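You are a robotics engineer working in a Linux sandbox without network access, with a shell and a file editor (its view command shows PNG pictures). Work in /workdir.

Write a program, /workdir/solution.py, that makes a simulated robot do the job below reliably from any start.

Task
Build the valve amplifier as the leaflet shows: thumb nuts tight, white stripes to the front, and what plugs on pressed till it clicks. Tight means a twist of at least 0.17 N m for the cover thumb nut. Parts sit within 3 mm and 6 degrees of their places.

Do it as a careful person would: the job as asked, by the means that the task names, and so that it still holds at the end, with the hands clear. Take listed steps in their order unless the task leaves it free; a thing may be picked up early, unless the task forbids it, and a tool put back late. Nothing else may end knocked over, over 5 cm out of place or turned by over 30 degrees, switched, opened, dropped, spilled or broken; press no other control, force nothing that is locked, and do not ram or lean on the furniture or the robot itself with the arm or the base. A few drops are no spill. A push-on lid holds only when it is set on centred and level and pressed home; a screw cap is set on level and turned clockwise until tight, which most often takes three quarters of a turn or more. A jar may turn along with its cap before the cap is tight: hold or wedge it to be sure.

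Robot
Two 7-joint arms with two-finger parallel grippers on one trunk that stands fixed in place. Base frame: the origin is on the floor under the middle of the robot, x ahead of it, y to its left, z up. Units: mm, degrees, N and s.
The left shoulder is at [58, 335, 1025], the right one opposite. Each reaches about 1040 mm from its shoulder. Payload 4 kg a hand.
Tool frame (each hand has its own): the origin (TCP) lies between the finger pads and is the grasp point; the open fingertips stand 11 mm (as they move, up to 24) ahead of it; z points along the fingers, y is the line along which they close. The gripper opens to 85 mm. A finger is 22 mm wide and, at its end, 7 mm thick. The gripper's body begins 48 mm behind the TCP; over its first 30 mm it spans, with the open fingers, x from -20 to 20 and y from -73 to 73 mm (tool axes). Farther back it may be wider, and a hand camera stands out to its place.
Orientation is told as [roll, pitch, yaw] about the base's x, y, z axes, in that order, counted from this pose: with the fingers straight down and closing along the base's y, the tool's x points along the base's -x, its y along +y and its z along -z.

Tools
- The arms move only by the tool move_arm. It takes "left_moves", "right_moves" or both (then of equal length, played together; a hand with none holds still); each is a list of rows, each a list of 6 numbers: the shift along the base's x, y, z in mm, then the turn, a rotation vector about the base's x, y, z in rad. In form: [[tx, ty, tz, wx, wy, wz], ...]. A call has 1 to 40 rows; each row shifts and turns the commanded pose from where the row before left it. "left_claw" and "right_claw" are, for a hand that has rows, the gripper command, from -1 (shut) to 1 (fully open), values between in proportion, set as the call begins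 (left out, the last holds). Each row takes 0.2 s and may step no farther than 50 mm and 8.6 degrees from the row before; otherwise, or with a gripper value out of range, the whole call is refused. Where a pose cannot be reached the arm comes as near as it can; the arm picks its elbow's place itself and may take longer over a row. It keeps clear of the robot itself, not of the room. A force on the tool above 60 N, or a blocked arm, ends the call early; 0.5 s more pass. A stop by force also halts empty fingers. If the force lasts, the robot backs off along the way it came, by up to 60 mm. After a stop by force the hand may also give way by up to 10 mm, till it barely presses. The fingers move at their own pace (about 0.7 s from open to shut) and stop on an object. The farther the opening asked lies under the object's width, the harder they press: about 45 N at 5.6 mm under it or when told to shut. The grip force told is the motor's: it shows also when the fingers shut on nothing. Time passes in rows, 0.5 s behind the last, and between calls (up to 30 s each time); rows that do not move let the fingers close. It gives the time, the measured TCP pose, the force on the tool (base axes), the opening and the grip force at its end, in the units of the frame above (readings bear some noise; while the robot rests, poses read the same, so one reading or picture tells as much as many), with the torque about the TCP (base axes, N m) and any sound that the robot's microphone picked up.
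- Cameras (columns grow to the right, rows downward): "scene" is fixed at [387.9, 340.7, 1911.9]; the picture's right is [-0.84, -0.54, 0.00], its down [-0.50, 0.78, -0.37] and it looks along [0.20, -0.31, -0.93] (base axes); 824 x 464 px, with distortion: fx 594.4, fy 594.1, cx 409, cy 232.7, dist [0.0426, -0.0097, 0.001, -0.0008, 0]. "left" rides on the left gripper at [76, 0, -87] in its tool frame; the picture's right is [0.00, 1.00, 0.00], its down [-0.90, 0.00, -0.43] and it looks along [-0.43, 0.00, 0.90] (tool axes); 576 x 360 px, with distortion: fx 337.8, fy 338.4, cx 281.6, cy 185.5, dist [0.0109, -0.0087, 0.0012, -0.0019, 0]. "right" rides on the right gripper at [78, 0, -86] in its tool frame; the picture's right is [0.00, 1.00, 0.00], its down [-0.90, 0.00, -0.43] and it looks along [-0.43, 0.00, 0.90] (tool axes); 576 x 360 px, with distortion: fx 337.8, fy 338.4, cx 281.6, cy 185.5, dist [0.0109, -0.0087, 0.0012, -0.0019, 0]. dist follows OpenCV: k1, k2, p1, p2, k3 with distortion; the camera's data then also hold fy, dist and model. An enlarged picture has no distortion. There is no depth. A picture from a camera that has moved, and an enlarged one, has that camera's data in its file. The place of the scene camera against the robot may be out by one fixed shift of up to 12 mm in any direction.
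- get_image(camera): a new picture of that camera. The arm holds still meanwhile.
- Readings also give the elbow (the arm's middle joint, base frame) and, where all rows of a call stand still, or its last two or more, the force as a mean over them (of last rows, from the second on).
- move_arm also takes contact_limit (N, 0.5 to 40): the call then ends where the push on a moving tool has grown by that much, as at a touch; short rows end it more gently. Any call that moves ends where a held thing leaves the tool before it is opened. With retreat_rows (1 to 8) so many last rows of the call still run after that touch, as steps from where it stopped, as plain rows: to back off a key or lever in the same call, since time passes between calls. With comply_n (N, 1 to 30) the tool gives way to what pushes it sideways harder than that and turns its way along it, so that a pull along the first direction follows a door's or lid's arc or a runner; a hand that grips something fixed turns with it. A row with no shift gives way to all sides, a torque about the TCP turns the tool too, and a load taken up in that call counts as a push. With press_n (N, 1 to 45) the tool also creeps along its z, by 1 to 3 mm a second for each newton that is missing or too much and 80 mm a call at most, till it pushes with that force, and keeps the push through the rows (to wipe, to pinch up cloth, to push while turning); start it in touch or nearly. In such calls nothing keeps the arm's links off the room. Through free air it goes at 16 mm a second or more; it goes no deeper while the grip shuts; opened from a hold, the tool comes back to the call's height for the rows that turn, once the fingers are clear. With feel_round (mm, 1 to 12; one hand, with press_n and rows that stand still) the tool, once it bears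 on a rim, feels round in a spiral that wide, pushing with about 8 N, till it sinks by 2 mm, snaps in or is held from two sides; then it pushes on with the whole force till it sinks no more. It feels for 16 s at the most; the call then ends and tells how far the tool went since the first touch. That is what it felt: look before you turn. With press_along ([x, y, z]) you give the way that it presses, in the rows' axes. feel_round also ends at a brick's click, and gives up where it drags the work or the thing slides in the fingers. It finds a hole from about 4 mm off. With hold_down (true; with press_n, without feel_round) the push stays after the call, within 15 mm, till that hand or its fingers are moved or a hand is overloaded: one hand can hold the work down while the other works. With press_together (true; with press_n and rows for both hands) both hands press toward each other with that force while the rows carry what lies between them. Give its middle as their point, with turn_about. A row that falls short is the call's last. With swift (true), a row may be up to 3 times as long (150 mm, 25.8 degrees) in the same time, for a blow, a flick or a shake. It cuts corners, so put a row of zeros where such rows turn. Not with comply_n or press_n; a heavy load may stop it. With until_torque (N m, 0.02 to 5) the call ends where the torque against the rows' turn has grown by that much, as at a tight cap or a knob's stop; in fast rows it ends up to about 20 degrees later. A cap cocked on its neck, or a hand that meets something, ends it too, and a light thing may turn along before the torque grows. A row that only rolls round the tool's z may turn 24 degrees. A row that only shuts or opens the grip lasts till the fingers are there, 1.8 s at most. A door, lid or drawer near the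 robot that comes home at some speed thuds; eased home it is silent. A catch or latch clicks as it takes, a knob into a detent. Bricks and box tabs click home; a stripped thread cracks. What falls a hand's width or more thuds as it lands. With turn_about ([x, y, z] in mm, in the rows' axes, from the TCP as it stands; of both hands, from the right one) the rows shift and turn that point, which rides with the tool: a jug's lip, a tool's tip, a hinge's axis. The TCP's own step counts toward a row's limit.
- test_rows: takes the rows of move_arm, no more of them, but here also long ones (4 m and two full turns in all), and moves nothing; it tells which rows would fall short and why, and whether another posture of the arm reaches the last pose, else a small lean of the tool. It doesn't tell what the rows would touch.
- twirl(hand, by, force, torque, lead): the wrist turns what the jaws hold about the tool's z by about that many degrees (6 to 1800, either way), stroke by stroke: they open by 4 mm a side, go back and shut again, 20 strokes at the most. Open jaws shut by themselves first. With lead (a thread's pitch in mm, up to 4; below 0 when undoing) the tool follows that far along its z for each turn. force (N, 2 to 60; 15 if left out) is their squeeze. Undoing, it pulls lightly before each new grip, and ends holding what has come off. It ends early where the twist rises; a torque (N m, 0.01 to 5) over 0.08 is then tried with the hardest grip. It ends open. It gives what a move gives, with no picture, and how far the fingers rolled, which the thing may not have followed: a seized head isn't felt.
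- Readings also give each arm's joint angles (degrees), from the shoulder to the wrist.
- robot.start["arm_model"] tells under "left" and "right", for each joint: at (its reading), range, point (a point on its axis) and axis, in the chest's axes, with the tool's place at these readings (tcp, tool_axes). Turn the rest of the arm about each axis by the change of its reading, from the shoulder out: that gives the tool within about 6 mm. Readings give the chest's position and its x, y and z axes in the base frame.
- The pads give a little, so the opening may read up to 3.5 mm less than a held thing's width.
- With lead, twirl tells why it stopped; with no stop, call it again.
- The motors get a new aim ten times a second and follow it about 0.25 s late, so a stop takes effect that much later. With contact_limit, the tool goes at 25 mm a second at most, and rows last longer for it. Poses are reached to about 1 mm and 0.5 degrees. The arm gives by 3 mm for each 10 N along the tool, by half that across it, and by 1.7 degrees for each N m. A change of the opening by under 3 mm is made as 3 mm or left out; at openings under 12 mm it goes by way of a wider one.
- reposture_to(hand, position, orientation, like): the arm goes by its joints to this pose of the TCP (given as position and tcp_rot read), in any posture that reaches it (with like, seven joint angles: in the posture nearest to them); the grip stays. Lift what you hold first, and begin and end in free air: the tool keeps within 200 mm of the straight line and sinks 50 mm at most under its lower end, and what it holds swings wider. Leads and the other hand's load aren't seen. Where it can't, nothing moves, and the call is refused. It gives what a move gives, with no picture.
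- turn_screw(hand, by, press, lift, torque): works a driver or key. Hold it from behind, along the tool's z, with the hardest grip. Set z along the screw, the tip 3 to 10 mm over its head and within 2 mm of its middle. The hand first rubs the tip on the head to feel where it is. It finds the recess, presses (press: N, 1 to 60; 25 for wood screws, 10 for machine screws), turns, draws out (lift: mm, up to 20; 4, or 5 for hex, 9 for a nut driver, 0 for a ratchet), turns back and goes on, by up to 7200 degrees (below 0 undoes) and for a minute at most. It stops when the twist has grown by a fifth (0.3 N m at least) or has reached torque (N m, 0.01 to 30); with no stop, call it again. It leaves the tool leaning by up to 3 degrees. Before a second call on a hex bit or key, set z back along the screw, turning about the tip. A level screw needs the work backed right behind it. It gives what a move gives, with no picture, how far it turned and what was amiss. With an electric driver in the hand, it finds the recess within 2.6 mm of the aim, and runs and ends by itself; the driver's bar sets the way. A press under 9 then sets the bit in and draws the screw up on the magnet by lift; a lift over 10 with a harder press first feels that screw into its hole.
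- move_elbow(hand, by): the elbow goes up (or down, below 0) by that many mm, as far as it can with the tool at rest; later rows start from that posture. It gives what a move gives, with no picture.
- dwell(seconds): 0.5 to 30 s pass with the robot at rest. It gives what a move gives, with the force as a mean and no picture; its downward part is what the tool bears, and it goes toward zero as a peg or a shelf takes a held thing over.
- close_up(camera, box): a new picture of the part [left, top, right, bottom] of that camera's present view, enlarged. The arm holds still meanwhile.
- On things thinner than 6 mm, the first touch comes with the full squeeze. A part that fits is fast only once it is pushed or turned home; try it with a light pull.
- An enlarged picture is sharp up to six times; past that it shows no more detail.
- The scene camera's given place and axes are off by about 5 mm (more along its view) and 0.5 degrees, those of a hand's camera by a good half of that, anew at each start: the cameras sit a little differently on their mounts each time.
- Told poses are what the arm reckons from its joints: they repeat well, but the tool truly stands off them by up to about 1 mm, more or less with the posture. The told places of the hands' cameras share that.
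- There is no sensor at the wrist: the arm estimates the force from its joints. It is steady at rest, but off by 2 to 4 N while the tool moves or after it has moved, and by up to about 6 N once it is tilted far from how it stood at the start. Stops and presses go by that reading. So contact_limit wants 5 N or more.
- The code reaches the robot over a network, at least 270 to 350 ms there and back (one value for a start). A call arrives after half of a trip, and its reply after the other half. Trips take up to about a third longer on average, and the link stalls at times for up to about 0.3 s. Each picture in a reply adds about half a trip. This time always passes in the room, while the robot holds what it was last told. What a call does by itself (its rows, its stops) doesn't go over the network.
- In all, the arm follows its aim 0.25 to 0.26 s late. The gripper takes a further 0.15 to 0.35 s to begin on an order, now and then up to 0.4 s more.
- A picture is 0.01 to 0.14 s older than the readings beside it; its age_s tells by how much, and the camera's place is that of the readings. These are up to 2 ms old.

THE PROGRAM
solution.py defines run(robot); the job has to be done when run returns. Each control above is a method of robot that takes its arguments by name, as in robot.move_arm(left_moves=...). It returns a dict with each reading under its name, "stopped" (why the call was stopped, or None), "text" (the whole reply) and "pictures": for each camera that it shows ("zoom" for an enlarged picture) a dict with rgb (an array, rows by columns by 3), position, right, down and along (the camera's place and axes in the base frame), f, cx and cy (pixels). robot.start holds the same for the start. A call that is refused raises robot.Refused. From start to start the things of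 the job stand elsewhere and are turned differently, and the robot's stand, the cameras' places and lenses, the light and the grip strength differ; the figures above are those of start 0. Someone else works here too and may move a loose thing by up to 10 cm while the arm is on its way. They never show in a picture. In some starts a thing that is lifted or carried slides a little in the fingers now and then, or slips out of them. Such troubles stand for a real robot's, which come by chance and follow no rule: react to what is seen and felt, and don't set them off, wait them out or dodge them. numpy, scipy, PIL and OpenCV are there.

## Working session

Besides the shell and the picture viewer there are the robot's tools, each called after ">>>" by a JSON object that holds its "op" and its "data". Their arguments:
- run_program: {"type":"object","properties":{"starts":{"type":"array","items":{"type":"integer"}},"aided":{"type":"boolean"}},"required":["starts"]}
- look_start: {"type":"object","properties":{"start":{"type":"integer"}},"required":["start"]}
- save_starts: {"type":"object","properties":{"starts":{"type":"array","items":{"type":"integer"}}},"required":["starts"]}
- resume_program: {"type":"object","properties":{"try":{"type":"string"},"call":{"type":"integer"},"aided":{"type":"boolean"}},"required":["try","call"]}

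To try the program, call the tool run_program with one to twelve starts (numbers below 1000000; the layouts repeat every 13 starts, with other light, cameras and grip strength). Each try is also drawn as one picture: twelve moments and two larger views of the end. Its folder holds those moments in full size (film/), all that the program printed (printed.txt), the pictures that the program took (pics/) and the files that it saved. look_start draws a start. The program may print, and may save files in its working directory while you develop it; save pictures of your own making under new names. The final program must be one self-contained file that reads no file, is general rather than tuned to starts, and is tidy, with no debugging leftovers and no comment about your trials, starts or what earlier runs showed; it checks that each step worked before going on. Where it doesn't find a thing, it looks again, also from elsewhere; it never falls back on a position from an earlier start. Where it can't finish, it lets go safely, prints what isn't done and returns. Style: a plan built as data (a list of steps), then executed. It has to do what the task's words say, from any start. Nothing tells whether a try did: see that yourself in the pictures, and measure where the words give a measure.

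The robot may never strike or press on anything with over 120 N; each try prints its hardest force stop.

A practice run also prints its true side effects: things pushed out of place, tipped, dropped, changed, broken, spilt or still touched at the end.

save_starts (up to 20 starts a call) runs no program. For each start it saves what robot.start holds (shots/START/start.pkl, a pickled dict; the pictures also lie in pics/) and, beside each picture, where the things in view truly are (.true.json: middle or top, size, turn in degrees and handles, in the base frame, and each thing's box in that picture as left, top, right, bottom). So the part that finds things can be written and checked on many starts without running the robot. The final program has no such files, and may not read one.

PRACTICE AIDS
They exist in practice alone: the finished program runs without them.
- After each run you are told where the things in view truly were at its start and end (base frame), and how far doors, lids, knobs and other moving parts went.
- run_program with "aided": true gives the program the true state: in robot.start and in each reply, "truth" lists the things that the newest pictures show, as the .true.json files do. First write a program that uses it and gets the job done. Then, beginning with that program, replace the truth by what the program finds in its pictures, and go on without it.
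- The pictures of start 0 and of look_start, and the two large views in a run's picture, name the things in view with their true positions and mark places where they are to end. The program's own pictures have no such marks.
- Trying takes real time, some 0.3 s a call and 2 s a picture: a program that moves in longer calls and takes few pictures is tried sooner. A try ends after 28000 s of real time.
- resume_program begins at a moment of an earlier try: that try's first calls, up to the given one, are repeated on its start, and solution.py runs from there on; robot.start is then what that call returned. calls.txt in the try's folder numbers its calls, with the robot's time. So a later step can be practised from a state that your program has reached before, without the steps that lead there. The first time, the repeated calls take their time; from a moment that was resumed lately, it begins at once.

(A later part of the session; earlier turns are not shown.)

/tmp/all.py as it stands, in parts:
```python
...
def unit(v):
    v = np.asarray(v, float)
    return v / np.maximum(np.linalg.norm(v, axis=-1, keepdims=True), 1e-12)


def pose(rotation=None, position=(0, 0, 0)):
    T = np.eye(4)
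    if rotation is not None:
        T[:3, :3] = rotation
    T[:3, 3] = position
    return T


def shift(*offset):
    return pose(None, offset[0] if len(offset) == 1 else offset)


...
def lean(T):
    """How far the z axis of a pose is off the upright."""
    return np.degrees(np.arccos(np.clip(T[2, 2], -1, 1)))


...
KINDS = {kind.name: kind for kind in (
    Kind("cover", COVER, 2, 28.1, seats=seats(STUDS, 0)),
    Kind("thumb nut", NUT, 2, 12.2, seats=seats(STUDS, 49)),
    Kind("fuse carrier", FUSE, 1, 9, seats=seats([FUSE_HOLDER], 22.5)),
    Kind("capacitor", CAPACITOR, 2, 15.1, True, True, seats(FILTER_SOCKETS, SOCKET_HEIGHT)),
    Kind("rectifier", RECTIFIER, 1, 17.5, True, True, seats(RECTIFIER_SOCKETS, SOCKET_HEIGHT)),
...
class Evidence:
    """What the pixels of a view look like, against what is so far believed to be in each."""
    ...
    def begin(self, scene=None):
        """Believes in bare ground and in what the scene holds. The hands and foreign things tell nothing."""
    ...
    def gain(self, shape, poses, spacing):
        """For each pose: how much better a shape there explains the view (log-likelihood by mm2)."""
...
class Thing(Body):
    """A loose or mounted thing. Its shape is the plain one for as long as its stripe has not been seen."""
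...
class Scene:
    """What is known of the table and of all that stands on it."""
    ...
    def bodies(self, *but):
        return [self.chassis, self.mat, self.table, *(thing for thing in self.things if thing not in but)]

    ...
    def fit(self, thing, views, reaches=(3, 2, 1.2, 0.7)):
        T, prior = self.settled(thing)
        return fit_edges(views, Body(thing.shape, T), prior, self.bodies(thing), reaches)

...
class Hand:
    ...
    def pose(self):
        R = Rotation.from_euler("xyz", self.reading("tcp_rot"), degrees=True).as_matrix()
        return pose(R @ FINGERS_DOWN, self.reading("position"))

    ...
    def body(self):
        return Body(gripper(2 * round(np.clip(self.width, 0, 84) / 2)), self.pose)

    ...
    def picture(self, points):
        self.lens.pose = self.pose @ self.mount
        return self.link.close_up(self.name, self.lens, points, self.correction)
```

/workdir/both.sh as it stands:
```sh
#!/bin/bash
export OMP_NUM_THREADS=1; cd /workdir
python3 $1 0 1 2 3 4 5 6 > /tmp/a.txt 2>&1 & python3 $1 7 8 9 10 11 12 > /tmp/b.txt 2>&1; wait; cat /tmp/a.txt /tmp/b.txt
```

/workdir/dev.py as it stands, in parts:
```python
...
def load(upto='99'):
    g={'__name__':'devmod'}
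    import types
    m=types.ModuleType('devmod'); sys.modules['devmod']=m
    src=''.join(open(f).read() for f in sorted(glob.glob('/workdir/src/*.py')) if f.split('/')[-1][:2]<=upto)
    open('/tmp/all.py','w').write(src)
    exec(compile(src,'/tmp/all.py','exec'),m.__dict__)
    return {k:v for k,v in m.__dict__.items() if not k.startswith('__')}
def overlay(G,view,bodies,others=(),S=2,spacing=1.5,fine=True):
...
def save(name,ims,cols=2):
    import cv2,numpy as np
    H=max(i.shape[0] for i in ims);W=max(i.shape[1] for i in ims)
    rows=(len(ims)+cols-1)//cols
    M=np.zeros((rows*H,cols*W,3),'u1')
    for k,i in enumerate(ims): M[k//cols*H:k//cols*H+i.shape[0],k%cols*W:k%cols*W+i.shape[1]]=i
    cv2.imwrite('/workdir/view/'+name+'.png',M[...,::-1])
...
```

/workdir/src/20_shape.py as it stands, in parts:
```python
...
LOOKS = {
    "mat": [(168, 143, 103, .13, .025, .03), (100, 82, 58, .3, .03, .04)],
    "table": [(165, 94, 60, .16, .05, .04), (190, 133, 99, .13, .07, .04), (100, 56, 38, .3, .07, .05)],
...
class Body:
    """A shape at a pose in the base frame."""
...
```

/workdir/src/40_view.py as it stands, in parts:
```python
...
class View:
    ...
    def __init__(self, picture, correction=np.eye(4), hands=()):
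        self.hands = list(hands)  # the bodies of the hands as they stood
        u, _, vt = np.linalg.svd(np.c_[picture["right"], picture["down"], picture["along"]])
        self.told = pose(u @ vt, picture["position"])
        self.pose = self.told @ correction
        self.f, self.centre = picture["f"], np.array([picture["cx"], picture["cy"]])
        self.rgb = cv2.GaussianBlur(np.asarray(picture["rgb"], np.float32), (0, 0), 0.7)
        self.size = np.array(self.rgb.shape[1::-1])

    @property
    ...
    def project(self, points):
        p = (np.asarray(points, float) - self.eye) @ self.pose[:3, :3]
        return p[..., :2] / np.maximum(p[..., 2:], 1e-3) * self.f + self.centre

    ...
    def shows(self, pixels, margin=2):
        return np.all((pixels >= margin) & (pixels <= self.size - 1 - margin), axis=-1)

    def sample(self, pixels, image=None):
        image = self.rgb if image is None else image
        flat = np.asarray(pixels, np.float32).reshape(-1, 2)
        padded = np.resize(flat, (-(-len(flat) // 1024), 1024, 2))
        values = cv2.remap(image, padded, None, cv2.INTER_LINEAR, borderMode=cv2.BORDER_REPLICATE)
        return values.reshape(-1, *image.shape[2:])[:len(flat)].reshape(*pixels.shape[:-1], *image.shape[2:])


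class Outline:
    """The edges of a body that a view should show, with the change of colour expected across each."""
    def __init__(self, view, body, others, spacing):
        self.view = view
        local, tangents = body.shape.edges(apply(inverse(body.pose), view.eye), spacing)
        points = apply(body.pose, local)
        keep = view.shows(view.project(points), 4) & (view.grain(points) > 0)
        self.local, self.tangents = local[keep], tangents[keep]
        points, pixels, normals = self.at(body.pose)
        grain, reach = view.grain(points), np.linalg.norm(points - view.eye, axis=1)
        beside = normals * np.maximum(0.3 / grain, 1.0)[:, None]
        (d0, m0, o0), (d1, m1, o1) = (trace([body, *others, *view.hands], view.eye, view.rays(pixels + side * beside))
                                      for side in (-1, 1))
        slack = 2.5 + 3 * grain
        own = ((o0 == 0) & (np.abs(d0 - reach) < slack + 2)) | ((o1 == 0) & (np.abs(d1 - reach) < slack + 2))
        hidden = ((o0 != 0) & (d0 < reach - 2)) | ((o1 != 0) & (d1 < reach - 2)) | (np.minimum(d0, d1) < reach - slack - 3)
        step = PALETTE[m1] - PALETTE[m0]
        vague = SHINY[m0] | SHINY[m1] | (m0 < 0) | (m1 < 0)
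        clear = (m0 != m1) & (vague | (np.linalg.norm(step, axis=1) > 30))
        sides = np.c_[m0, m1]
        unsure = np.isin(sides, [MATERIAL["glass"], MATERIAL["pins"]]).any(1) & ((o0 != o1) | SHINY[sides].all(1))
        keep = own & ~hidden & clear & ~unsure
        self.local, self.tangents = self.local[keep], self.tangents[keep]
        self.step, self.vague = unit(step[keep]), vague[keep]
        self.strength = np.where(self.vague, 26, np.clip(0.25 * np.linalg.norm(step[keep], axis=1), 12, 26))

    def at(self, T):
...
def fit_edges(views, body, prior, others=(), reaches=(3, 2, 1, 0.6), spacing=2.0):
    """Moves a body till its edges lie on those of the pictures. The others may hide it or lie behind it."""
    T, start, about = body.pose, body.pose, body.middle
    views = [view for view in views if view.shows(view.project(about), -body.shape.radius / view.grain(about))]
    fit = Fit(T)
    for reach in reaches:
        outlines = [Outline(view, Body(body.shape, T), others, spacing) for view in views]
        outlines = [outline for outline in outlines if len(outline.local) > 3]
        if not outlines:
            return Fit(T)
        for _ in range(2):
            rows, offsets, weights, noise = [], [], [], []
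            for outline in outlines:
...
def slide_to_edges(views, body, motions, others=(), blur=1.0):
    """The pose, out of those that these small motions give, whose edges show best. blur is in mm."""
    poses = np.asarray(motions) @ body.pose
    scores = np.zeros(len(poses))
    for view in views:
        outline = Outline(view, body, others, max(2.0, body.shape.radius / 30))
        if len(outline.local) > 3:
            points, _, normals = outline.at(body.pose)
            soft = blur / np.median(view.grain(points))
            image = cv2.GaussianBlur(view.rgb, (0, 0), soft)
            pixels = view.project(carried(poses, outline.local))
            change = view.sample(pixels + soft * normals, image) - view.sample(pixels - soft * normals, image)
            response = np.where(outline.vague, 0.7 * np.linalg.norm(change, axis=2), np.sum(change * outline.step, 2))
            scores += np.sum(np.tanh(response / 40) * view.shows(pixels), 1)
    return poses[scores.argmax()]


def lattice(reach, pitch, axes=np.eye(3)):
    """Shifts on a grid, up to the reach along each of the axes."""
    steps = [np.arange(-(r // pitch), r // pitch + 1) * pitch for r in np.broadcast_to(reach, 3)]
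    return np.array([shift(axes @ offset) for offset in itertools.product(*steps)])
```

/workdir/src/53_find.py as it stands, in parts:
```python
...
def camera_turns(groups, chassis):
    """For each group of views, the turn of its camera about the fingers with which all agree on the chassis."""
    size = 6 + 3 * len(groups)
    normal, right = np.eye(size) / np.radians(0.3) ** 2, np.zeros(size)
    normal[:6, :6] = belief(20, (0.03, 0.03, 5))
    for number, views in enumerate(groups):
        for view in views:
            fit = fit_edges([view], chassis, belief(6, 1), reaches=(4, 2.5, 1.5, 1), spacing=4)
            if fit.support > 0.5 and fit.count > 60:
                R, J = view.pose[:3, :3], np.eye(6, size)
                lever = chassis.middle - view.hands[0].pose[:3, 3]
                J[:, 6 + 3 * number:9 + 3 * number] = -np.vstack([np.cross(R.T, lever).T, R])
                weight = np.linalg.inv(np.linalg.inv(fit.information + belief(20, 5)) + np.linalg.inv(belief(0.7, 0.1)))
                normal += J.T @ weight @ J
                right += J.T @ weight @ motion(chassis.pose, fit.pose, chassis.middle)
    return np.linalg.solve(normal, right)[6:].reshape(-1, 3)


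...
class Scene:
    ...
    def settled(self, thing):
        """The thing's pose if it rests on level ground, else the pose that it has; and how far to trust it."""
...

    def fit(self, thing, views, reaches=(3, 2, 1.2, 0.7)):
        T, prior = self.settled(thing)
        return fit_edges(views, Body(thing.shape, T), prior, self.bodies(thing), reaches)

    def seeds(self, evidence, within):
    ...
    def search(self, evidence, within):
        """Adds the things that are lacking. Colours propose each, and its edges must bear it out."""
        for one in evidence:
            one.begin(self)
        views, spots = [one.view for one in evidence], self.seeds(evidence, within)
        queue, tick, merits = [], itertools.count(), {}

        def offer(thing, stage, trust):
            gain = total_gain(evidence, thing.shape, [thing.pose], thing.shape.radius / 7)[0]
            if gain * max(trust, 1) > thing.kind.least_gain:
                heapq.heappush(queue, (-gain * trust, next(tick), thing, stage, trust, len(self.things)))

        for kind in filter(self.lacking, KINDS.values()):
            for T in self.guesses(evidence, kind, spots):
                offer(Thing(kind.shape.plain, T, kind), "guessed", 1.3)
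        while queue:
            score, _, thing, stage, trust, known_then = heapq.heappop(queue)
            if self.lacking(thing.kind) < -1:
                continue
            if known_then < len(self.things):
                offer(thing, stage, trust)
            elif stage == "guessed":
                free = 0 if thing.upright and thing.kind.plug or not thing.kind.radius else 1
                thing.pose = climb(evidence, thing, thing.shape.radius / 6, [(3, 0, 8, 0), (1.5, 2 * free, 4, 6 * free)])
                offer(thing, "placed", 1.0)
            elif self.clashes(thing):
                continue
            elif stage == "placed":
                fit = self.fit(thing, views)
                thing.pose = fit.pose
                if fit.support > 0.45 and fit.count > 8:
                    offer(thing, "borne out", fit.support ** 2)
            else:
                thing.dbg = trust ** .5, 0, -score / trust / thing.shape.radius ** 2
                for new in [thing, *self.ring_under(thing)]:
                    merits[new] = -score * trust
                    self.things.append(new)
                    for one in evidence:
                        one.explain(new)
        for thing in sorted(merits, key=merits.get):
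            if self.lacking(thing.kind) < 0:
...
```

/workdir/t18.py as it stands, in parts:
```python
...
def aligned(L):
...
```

```bash
cd /workdir && python3 - <<'E'
s=open('src/40_view.py').read()
s=s.replace('''        self.step, self.vague = unit(step[keep]), vague[keep]
        self.strength = np.where(self.vague, 26, np.clip(0.25 * np.linalg.norm(step[keep], axis=1), 12, 26))
''','''        self.step, self.vague = unit(step[keep]), (vague | (np.abs(step.mean(1)) < 20))[keep]
        self.strength = np.where(vague, 26, np.clip(0.25 * np.linalg.norm(step, axis=1), 13, 26))[keep]
''')
open('src/40_view.py','w').write(s)
s=open('src/20_shape.py').read()
s=s.replace("(100, 82, 58, .3, .03, .04)],","(110, 92, 66, .22, .03, .035), (56, 46, 33, .3, .04, .05)],")
open('src/20_shape.py','w').write(s)
E
cat > t24.py <<'E'
from t18 import *
VV,V,ch,tr=aligned(6); E=[Evidence(v) for v in V]; S=Scene(E,ch)
F=pickle.load(open('data/found6.pkl','rb'))
S.things=[Thing(KINDS[m].shape.plain,T,KINDS[m]) for m,T in F[:-1] if np.hypot(T[0,3]-655,T[1,3]-195)>15]
for e in E: e.begin(S)
ims=[]
for n in ('power valve','driver valve'):
    t=Thing(KINDS[n].shape.plain,shift(655,194,776),KINDS[n]); f=S.fit(t,V); t.pose=f.pose
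    print(n,f.support,f.pose[:3,3],[int(e.gain(t.shape,t.pose[None],4)[0]) for e in E])
    for v in V[:4]:
        px=v.project(t.middle)
        if v.shows(px,30):
            im=overlay(G,v,[t],S.bodies(),S=4); im=np.pad(im,((200,200),(200,200),(0,0))); u,w=(px*4).astype(int)+200; ims.append(im[w-200:w+200,u-170:u+170])
save('a',ims,4)
E
OMP_NUM_THREADS=1 python3 t24.py
```

```text
power valve 0.7870234668884353 [653.89 193.87 775.52] [5336, 5644, 2060, 1925, 0, 0, 0, 0]
driver valve 0.7424974593865535 [654.22 193.81 775.44] [3673, 3693, 2295, 2246, 0, 0, 0, 0]
```

View /workdir/view/a.png

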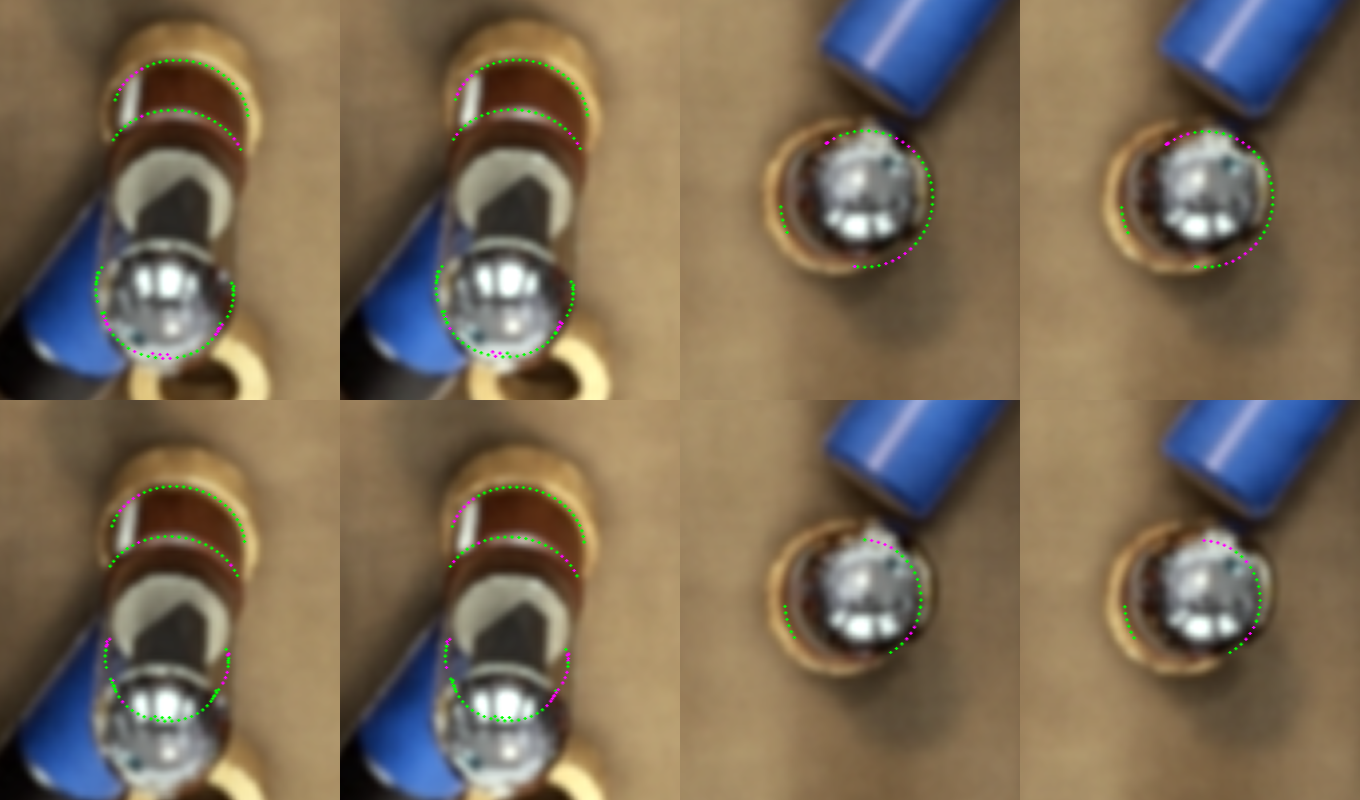

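```bash
cd /workdir && python3 - <<'E'
s=open('src/53_find.py').read()
s=s.replace('''    def fit(self, thing, views, reaches=(3, 2, 1.2, 0.7)):
        T, prior = self.settled(thing)
        return fit_edges(views, Body(thing.shape, T), prior, self.bodies(thing), reaches)
''','''    def fit(self, thing, views, reach=4.5):
        """The fit of a thing that lies within this reach of where it is thought to be."""
        (T, prior), others = self.settled(thing), self.bodies(thing)
        T = slide_to_edges(views, Body(thing.shape, T), lattice((reach, reach, 0), 1.5), others)
        return fit_edges(views, Body(thing.shape, T), prior, others, (2.5, 1.5, 0.8))
''')
s=s.replace('''            elif stage == "placed":
                fit = self.fit(thing, views)
                thing.pose = fit.pose
                if fit.support > 0.45 and fit.count > 8:
                    offer(thing, "borne out", fit.support ** 2)
''','''            elif stage in ("placed", "rival"):
                fit = self.fit(thing, views)
                thing.pose = fit.pose
                if fit.support > 0.5 and fit.count > 8:
                    offer(thing, "borne out", fit.support ** 2)
                    if stage == "placed" and thing.kind.plug:
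                        for kind in (kind for kind in sought if kind.plug and kind is not thing.kind):
                            offer(Thing(kind.shape.plain, thing.pose, kind), "rival", 1.0)
''')
s=s.replace('''        for kind in filter(self.lacking, KINDS.values()):
''','''        for kind in sought:
''').replace('''        queue, tick, merits = [], itertools.count(), {}
''','''        sought, queue, tick, merits = list(filter(self.lacking, KINDS.values())), [], itertools.count(), {}
''')
open('src/53_find.py','w').write(s)
s=open('src/40_view.py').read()
s=s.replace('''    views = [view for view in views if view.shows(view.project(about), -body.shape.radius / view.grain(about))]
''','''    views = [view for view in views if view.holds(body)]
''').replace('''    def sample(self, pixels''','''    def holds(self, body):
        """Whether some of the body may be in the picture."""
        grain = self.grain(body.middle)
        return grain > 0 and self.shows(self.project(body.middle), -body.shape.radius / grain)

    def sample(self, pixels''').replace('''    for view in views:
        outline = Outline(view, body, others, max(2.0''','''    for view in (view for view in views if view.holds(body)):
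        outline = Outline(view, body, others, max(2.0''')
s=s.replace('''    return poses[scores.argmax()]
''','''    return poses[scores.argmax()] if scores.any() else body.pose
''')
s=s.replace("image = cv2.GaussianBlur(view.rgb, (0, 0), soft)\n","image = view.blurred(round(2 * soft) / 2)\n").replace('''    def sample(self, pixels''','''    def blurred(self, pixels):
        if pixels not in self.softer:
            self.softer[pixels] = cv2.GaussianBlur(self.rgb, (0, 0), pixels)
        return self.softer[pixels]

    def sample(self, pixels''').replace('''        self.size = np.array(self.rgb.shape[1::-1])
''','''        self.size, self.softer = np.array(self.rgb.shape[1::-1]), {}
''').replace("soft = blur / np.median(view.grain(points))","soft = max(1, blur / np.median(view.grain(points)))")
open('src/40_view.py','w').write(s)
E
./both.sh t18.py
```

```text
0 0.4 16.2 [ 536. -470.] [866. 324.] 0.0 [] [('fuse stand', 1)] 
     cov:33/82 cov:23/88 cap:19/86 pow:10/79 cap:11/80 pow:8/78 rec:6/77 pow:6/86 dri:10/79 pow:5/86 dri:8/83 thu:26/92 thu:24/92 kno:20/84 kno:10/90 kno:9/89 fusL:5/88 | dropped []
1 0.4 17.3 [ 536. -418.] [862. 372.] 0.0 [] [] 
     cov:35/94 cov:26/93 cap:17/91 cap:12/89 rec:6/86 pow:6/86 dri:9/85 pow:6/82 dri:9/81 pow:5/83 pow:5/87 thu:30/85 thu:26/83 kno:17/87 kno:9/81 knoL:8/79 fusL:5/86 fus:10/56 | dropped []
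2 0.4 21.8 [ 536. -418.] [866. 372.] 0.0 [] [] 
     cov:34/88 cov:34/73 capL:18/77 cap:12/92 rec:7/85 pow:7/87 pow:6/87 dri:10/83 dri:8/85 pow:7/76 pow:6/84 thu:32/86 thu:28/91 rin:14/84 kno:11/85 fusL:9/86 kno:11/81 kno:7/95 fus:9/62 | dropped []
3 0.4 15.0 [ 536. -370.] [866. 424.] 0.0 [] [] 
     cov:46/89 cov:23/83 capL:24/82 cap:13/86 pow:6/87 dri:9/88 thu:34/93 pow:6/88 dri:8/83 rec:4/84 pow:5/81 thu:26/91 kno:19/95 kno:20/91 kno:18/88 rin:12/82 pow:3/84 fusL:15/85 fus:12/67 | dropped []
4 0.4 18.7 [ 536. -418.] [862. 372.] 0.0 [] [] 
     cov:35/89 cov:19/82 cap:15/92 cap:11/86 rec:5/85 dri:9/90 pow:6/86 dri:8/82 pow:6/81 pow:5/84 thu:28/93 thu:30/89 pow:4/85 fusL:14/87 kno:10/92 kno:10/85 kno:10/81 fus:6/57 | dropped []
5 0.4 19.6 [ 532. -418.] [862. 372.] 0.0 ['MISS cover [755.0, -411.0, 785.0] T0 d=4 T1', 'MISS fuse carrier [631.0, -404.0, 770.0] T90 d=2 T99'] [] 
     cov:36/73 cap:17/86 capL:17/82 cov:18/67 rec:7/76 pow:7/89 pow:7/86 pow:7/85 dri:9/81 pow:5/86 dri:8/81 thu:32/86 rin:16/81 kno:22/85 thu:26/83 kno:18/72 kno:11/69 fus:11/58 fusL:5/71 | dropped []
6 0.4 20.4 [ 536. -418.] [870. 372.] 0.0 ['MISS cover [810.0, -431.0, 783.0] T13 d=7 T8', 'MISS power valve [759.0, 289.0, 776.0] T91 d=4 T89'] [] 
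     cov:36/75 cov:16/66 capL:17/68 capL:17/67 rec:7/69 pow:6/86 dri:8/88 pow:6/77 dri:9/79 pow:6/75 powL:9/60 rin:17/81 thu:27/91 kno:21/93 kno:21/93 thu:27/89 rin:15/81 rin:13/82 fusL:13/90 kno:14/83 fus:9/63 | dropped []
7 0.4 19.2 [ 536. -418.] [866. 372.] 0.0 [] [] 
     cov:18/88 capL:18/85 cov:19/72 capL:9/90 rec:6/82 pow:6/88 pow:6/80 thu:34/89 dri:9/80 dri:9/80 pow:5/86 thu:28/92 pow:5/81 rin:16/93 rin:14/87 kno:18/92 fusL:14/91 kno:15/88 knoL:11/84 fus:5/65 | dropped []
8 0.4 17.6 [ 532. -370.] [862. 420.] 0.0 ['MISS power valve [735.0, 315.0, 808.0] T0 d=4 T0', 'MISS driver valve [655.0, 315.0, 798.0] T0 d=4 T0'] [] 
     cov:40/98 cov:29/93 cap:13/94 pow:7/83 capL:8/86 pow:6/85 pow:6/84 thu:34/89 dri:8/83 rec:4/83 dri:9/76 thu:28/90 pow:4/89 kno:18/86 fusL:15/82 rin:10/82 kno:16/76 knoL:11/79 fus:13/62 | dropped [('knob', [549.0, -113.0, 822.0], [0.5, 0.0, 8.6])]
9 0.4 17.7 [ 536. -418.] [862. 372.] 0.0 [] [] 
     cov:34/87 cov:20/77 capL:18/79 rec:6/84 pow:8/83 dri:9/86 pow:7/83 capL:7/92 dri:8/87 pow:6/84 pow:5/85 rin:17/86 thu:27/91 thu:29/88 rin:15/89 kno:19/89 kno:14/92 fusL:6/76 kno:6/69 fus:8/58 | dropped []
10 0.4 17.1 [ 536. -418.] [866. 372.] 0.0 [] [] 
     cov:35/92 cov:21/86 capL:26/72 capL:25/71 rec:6/78 dri:9/88 rin:25/75 pow:6/80 pow:6/79 dri:8/77 pow:5/78 thu:32/84 pow:5/81 rin:17/81 thu:27/89 kno:19/92 kno:20/87 kno:19/87 fusL:10/85 fus:14/68 | dropped []
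11 0.4 11.8 [ 536. -418.] [862. 372.] 0.0 ['MISS fuse carrier [605.0, -417.0, 764.0] T111 d=3 T97'] [] 
     cov:34/87 cov:16/83 capL:19/83 cap:11/89 dri:8/83 dri:7/85 pow:5/89 thu:31/89 pow:5/79 pow:4/87 pow:4/88 thu:28/89 rec:3/85 kno:18/93 rin:16/90 kno:15/93 kno:14/86 fus:7/73 fusL:5/79 | dropped []
12 0.4 23.1 [ 536. -370.] [862. 424.] 0.0 [] [('ring', 1)] 
     cov:40/80 cov:22/89 cap:12/82 thu:38/87 thu:29/92 pow:5/82 dri:7/81 dri:8/72 pow:4/80 kno:21/86 rec:3/84 powL:6/63 kno:14/95 kno:19/82 capL:5/79 pow:3/81 rin:8/83 fusL:13/76 fus:12/58 | dropped []
```

```bash
cd /workdir && cat > t25.py <<'E'
from t18 import *
ims=[]
for L in (12,9,2,7):
    VV,V,ch,tr=aligned(L); S=Scene([Evidence(v) for v in V],ch)
    F=pickle.load(open(f'data/found{L}.pkl','rb')); S.things=[Thing(KINDS[m].shape.plain,T,KINDS[m]) for m,T in F[:-1]]
    for v in VV['left']+VV['right']:
        if v.tag!='part': continue
        B=[]
        for t in S.things:
            if v.shows(v.project(t.middle),-20):
                f=S.fit(t,[v],7.5); B.append(Thing(t.shape,f.pose,t.kind)); print(L,len(ims),t.kind.name,round(lean(f.pose)),round(f.support,2),f.count,B[-1].middle-t.middle)
        ims.append(overlay(G,v,B,B+[S.chassis,S.mat,S.table],S=1,spacing=1.2))
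save('a',ims,4)
E
OMP_NUM_THREADS=1 python3 t25.py
```

```text
12 0 ring 0 0.63 28 [-0.8   0.96 -0.03]
12 0 ring 0 0.83 28 [-0.77  0.29 -0.01]
12 0 power valve 87 0.43 62 [0.98 0.61 0.02]
12 1 capacitor 89 0.77 138 [ 0.35 -0.13  0.45]
12 2 fuse carrier 90 0.84 66 [-0.36  0.5  -0.13]
12 2 fuse stand 0 0.42 31 [-0.44 -0.44 -0.09]
12 3 knob 0 0.84 71 [ 0.45  0.52 -0.55]
9 4 capacitor 89 0.56 79 [ 0.86 -0.76 -0.05]
9 4 power valve 0 0.83 32 [ 2.63 -1.08  0.18]
9 4 ring 0 0.78 7 [-0.98  0.4   0.01]
9 4 ring 0 0.57 70 [ 0.46 -0.84  0.3 ]
9 5 capacitor 92 0.77 131 [ 0.11 -1.5  -0.04]
9 6 cover 12 0.78 155 [0.54 0.5  0.19]
9 7 fuse carrier 90 0.69 51 [ 0.75  1.14 -0.67]
9 7 knob 1 0.35 10 [1.42 0.83 0.83]
9 8 knob 1 0.98 82 [ 0.79 -0.23 -0.08]
2 9 capacitor 90 0.73 146 [ 0.24 -0.29 -0.04]
2 9 power valve 0 0.8 40 [-1.01 -0.47 -0.04]
2 9 ring 0 0.71 46 [-0.64 -0.31 -0.03]
2 9 power valve 0 0.83 19 [ 2.1  -0.97  0.13]
2 9 ring 0 1.0 12 [ 0.77 -0.36 -0.01]
2 9 ring 0 0.61 66 [-0.4   0.04  0.55]
2 10 fuse carrier 90 0.82 58 [-0.34  1.59 -0.06]
2 10 knob 31 0.59 17 [0.41 1.4  1.3 ]
2 10 fuse stand 0 0.15 9 [-7.87 -7.22 -0.06]
2 11 knob 0 0.94 79 [-0.18 -0.35  1.36]
7 12 capacitor 88 0.73 131 [-0.32  0.69  0.7 ]
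7 12 driver valve 0 0.61 31 [-1.51  0.49 -0.04]
7 12 ring 0 0.52 28 [-1.08  0.76  0.01]
7 13 capacitor 88 0.85 159 [-0.64 -0.13  0.55]
7 14 cover 12 0.98 170 [ 0.41  1.58 -0.47]
7 15 knob 0 0.87 26 [0.21 0.96 0.17]
7 15 fuse carrier 90 0.97 69 [-0.14  0.99 -0.14]
7 16 thumb nut 0 0.71 35 [-0.21  0.17  0.14]
7 16 knob 0 0.88 74 [-0.38  0.56  0.24]
```

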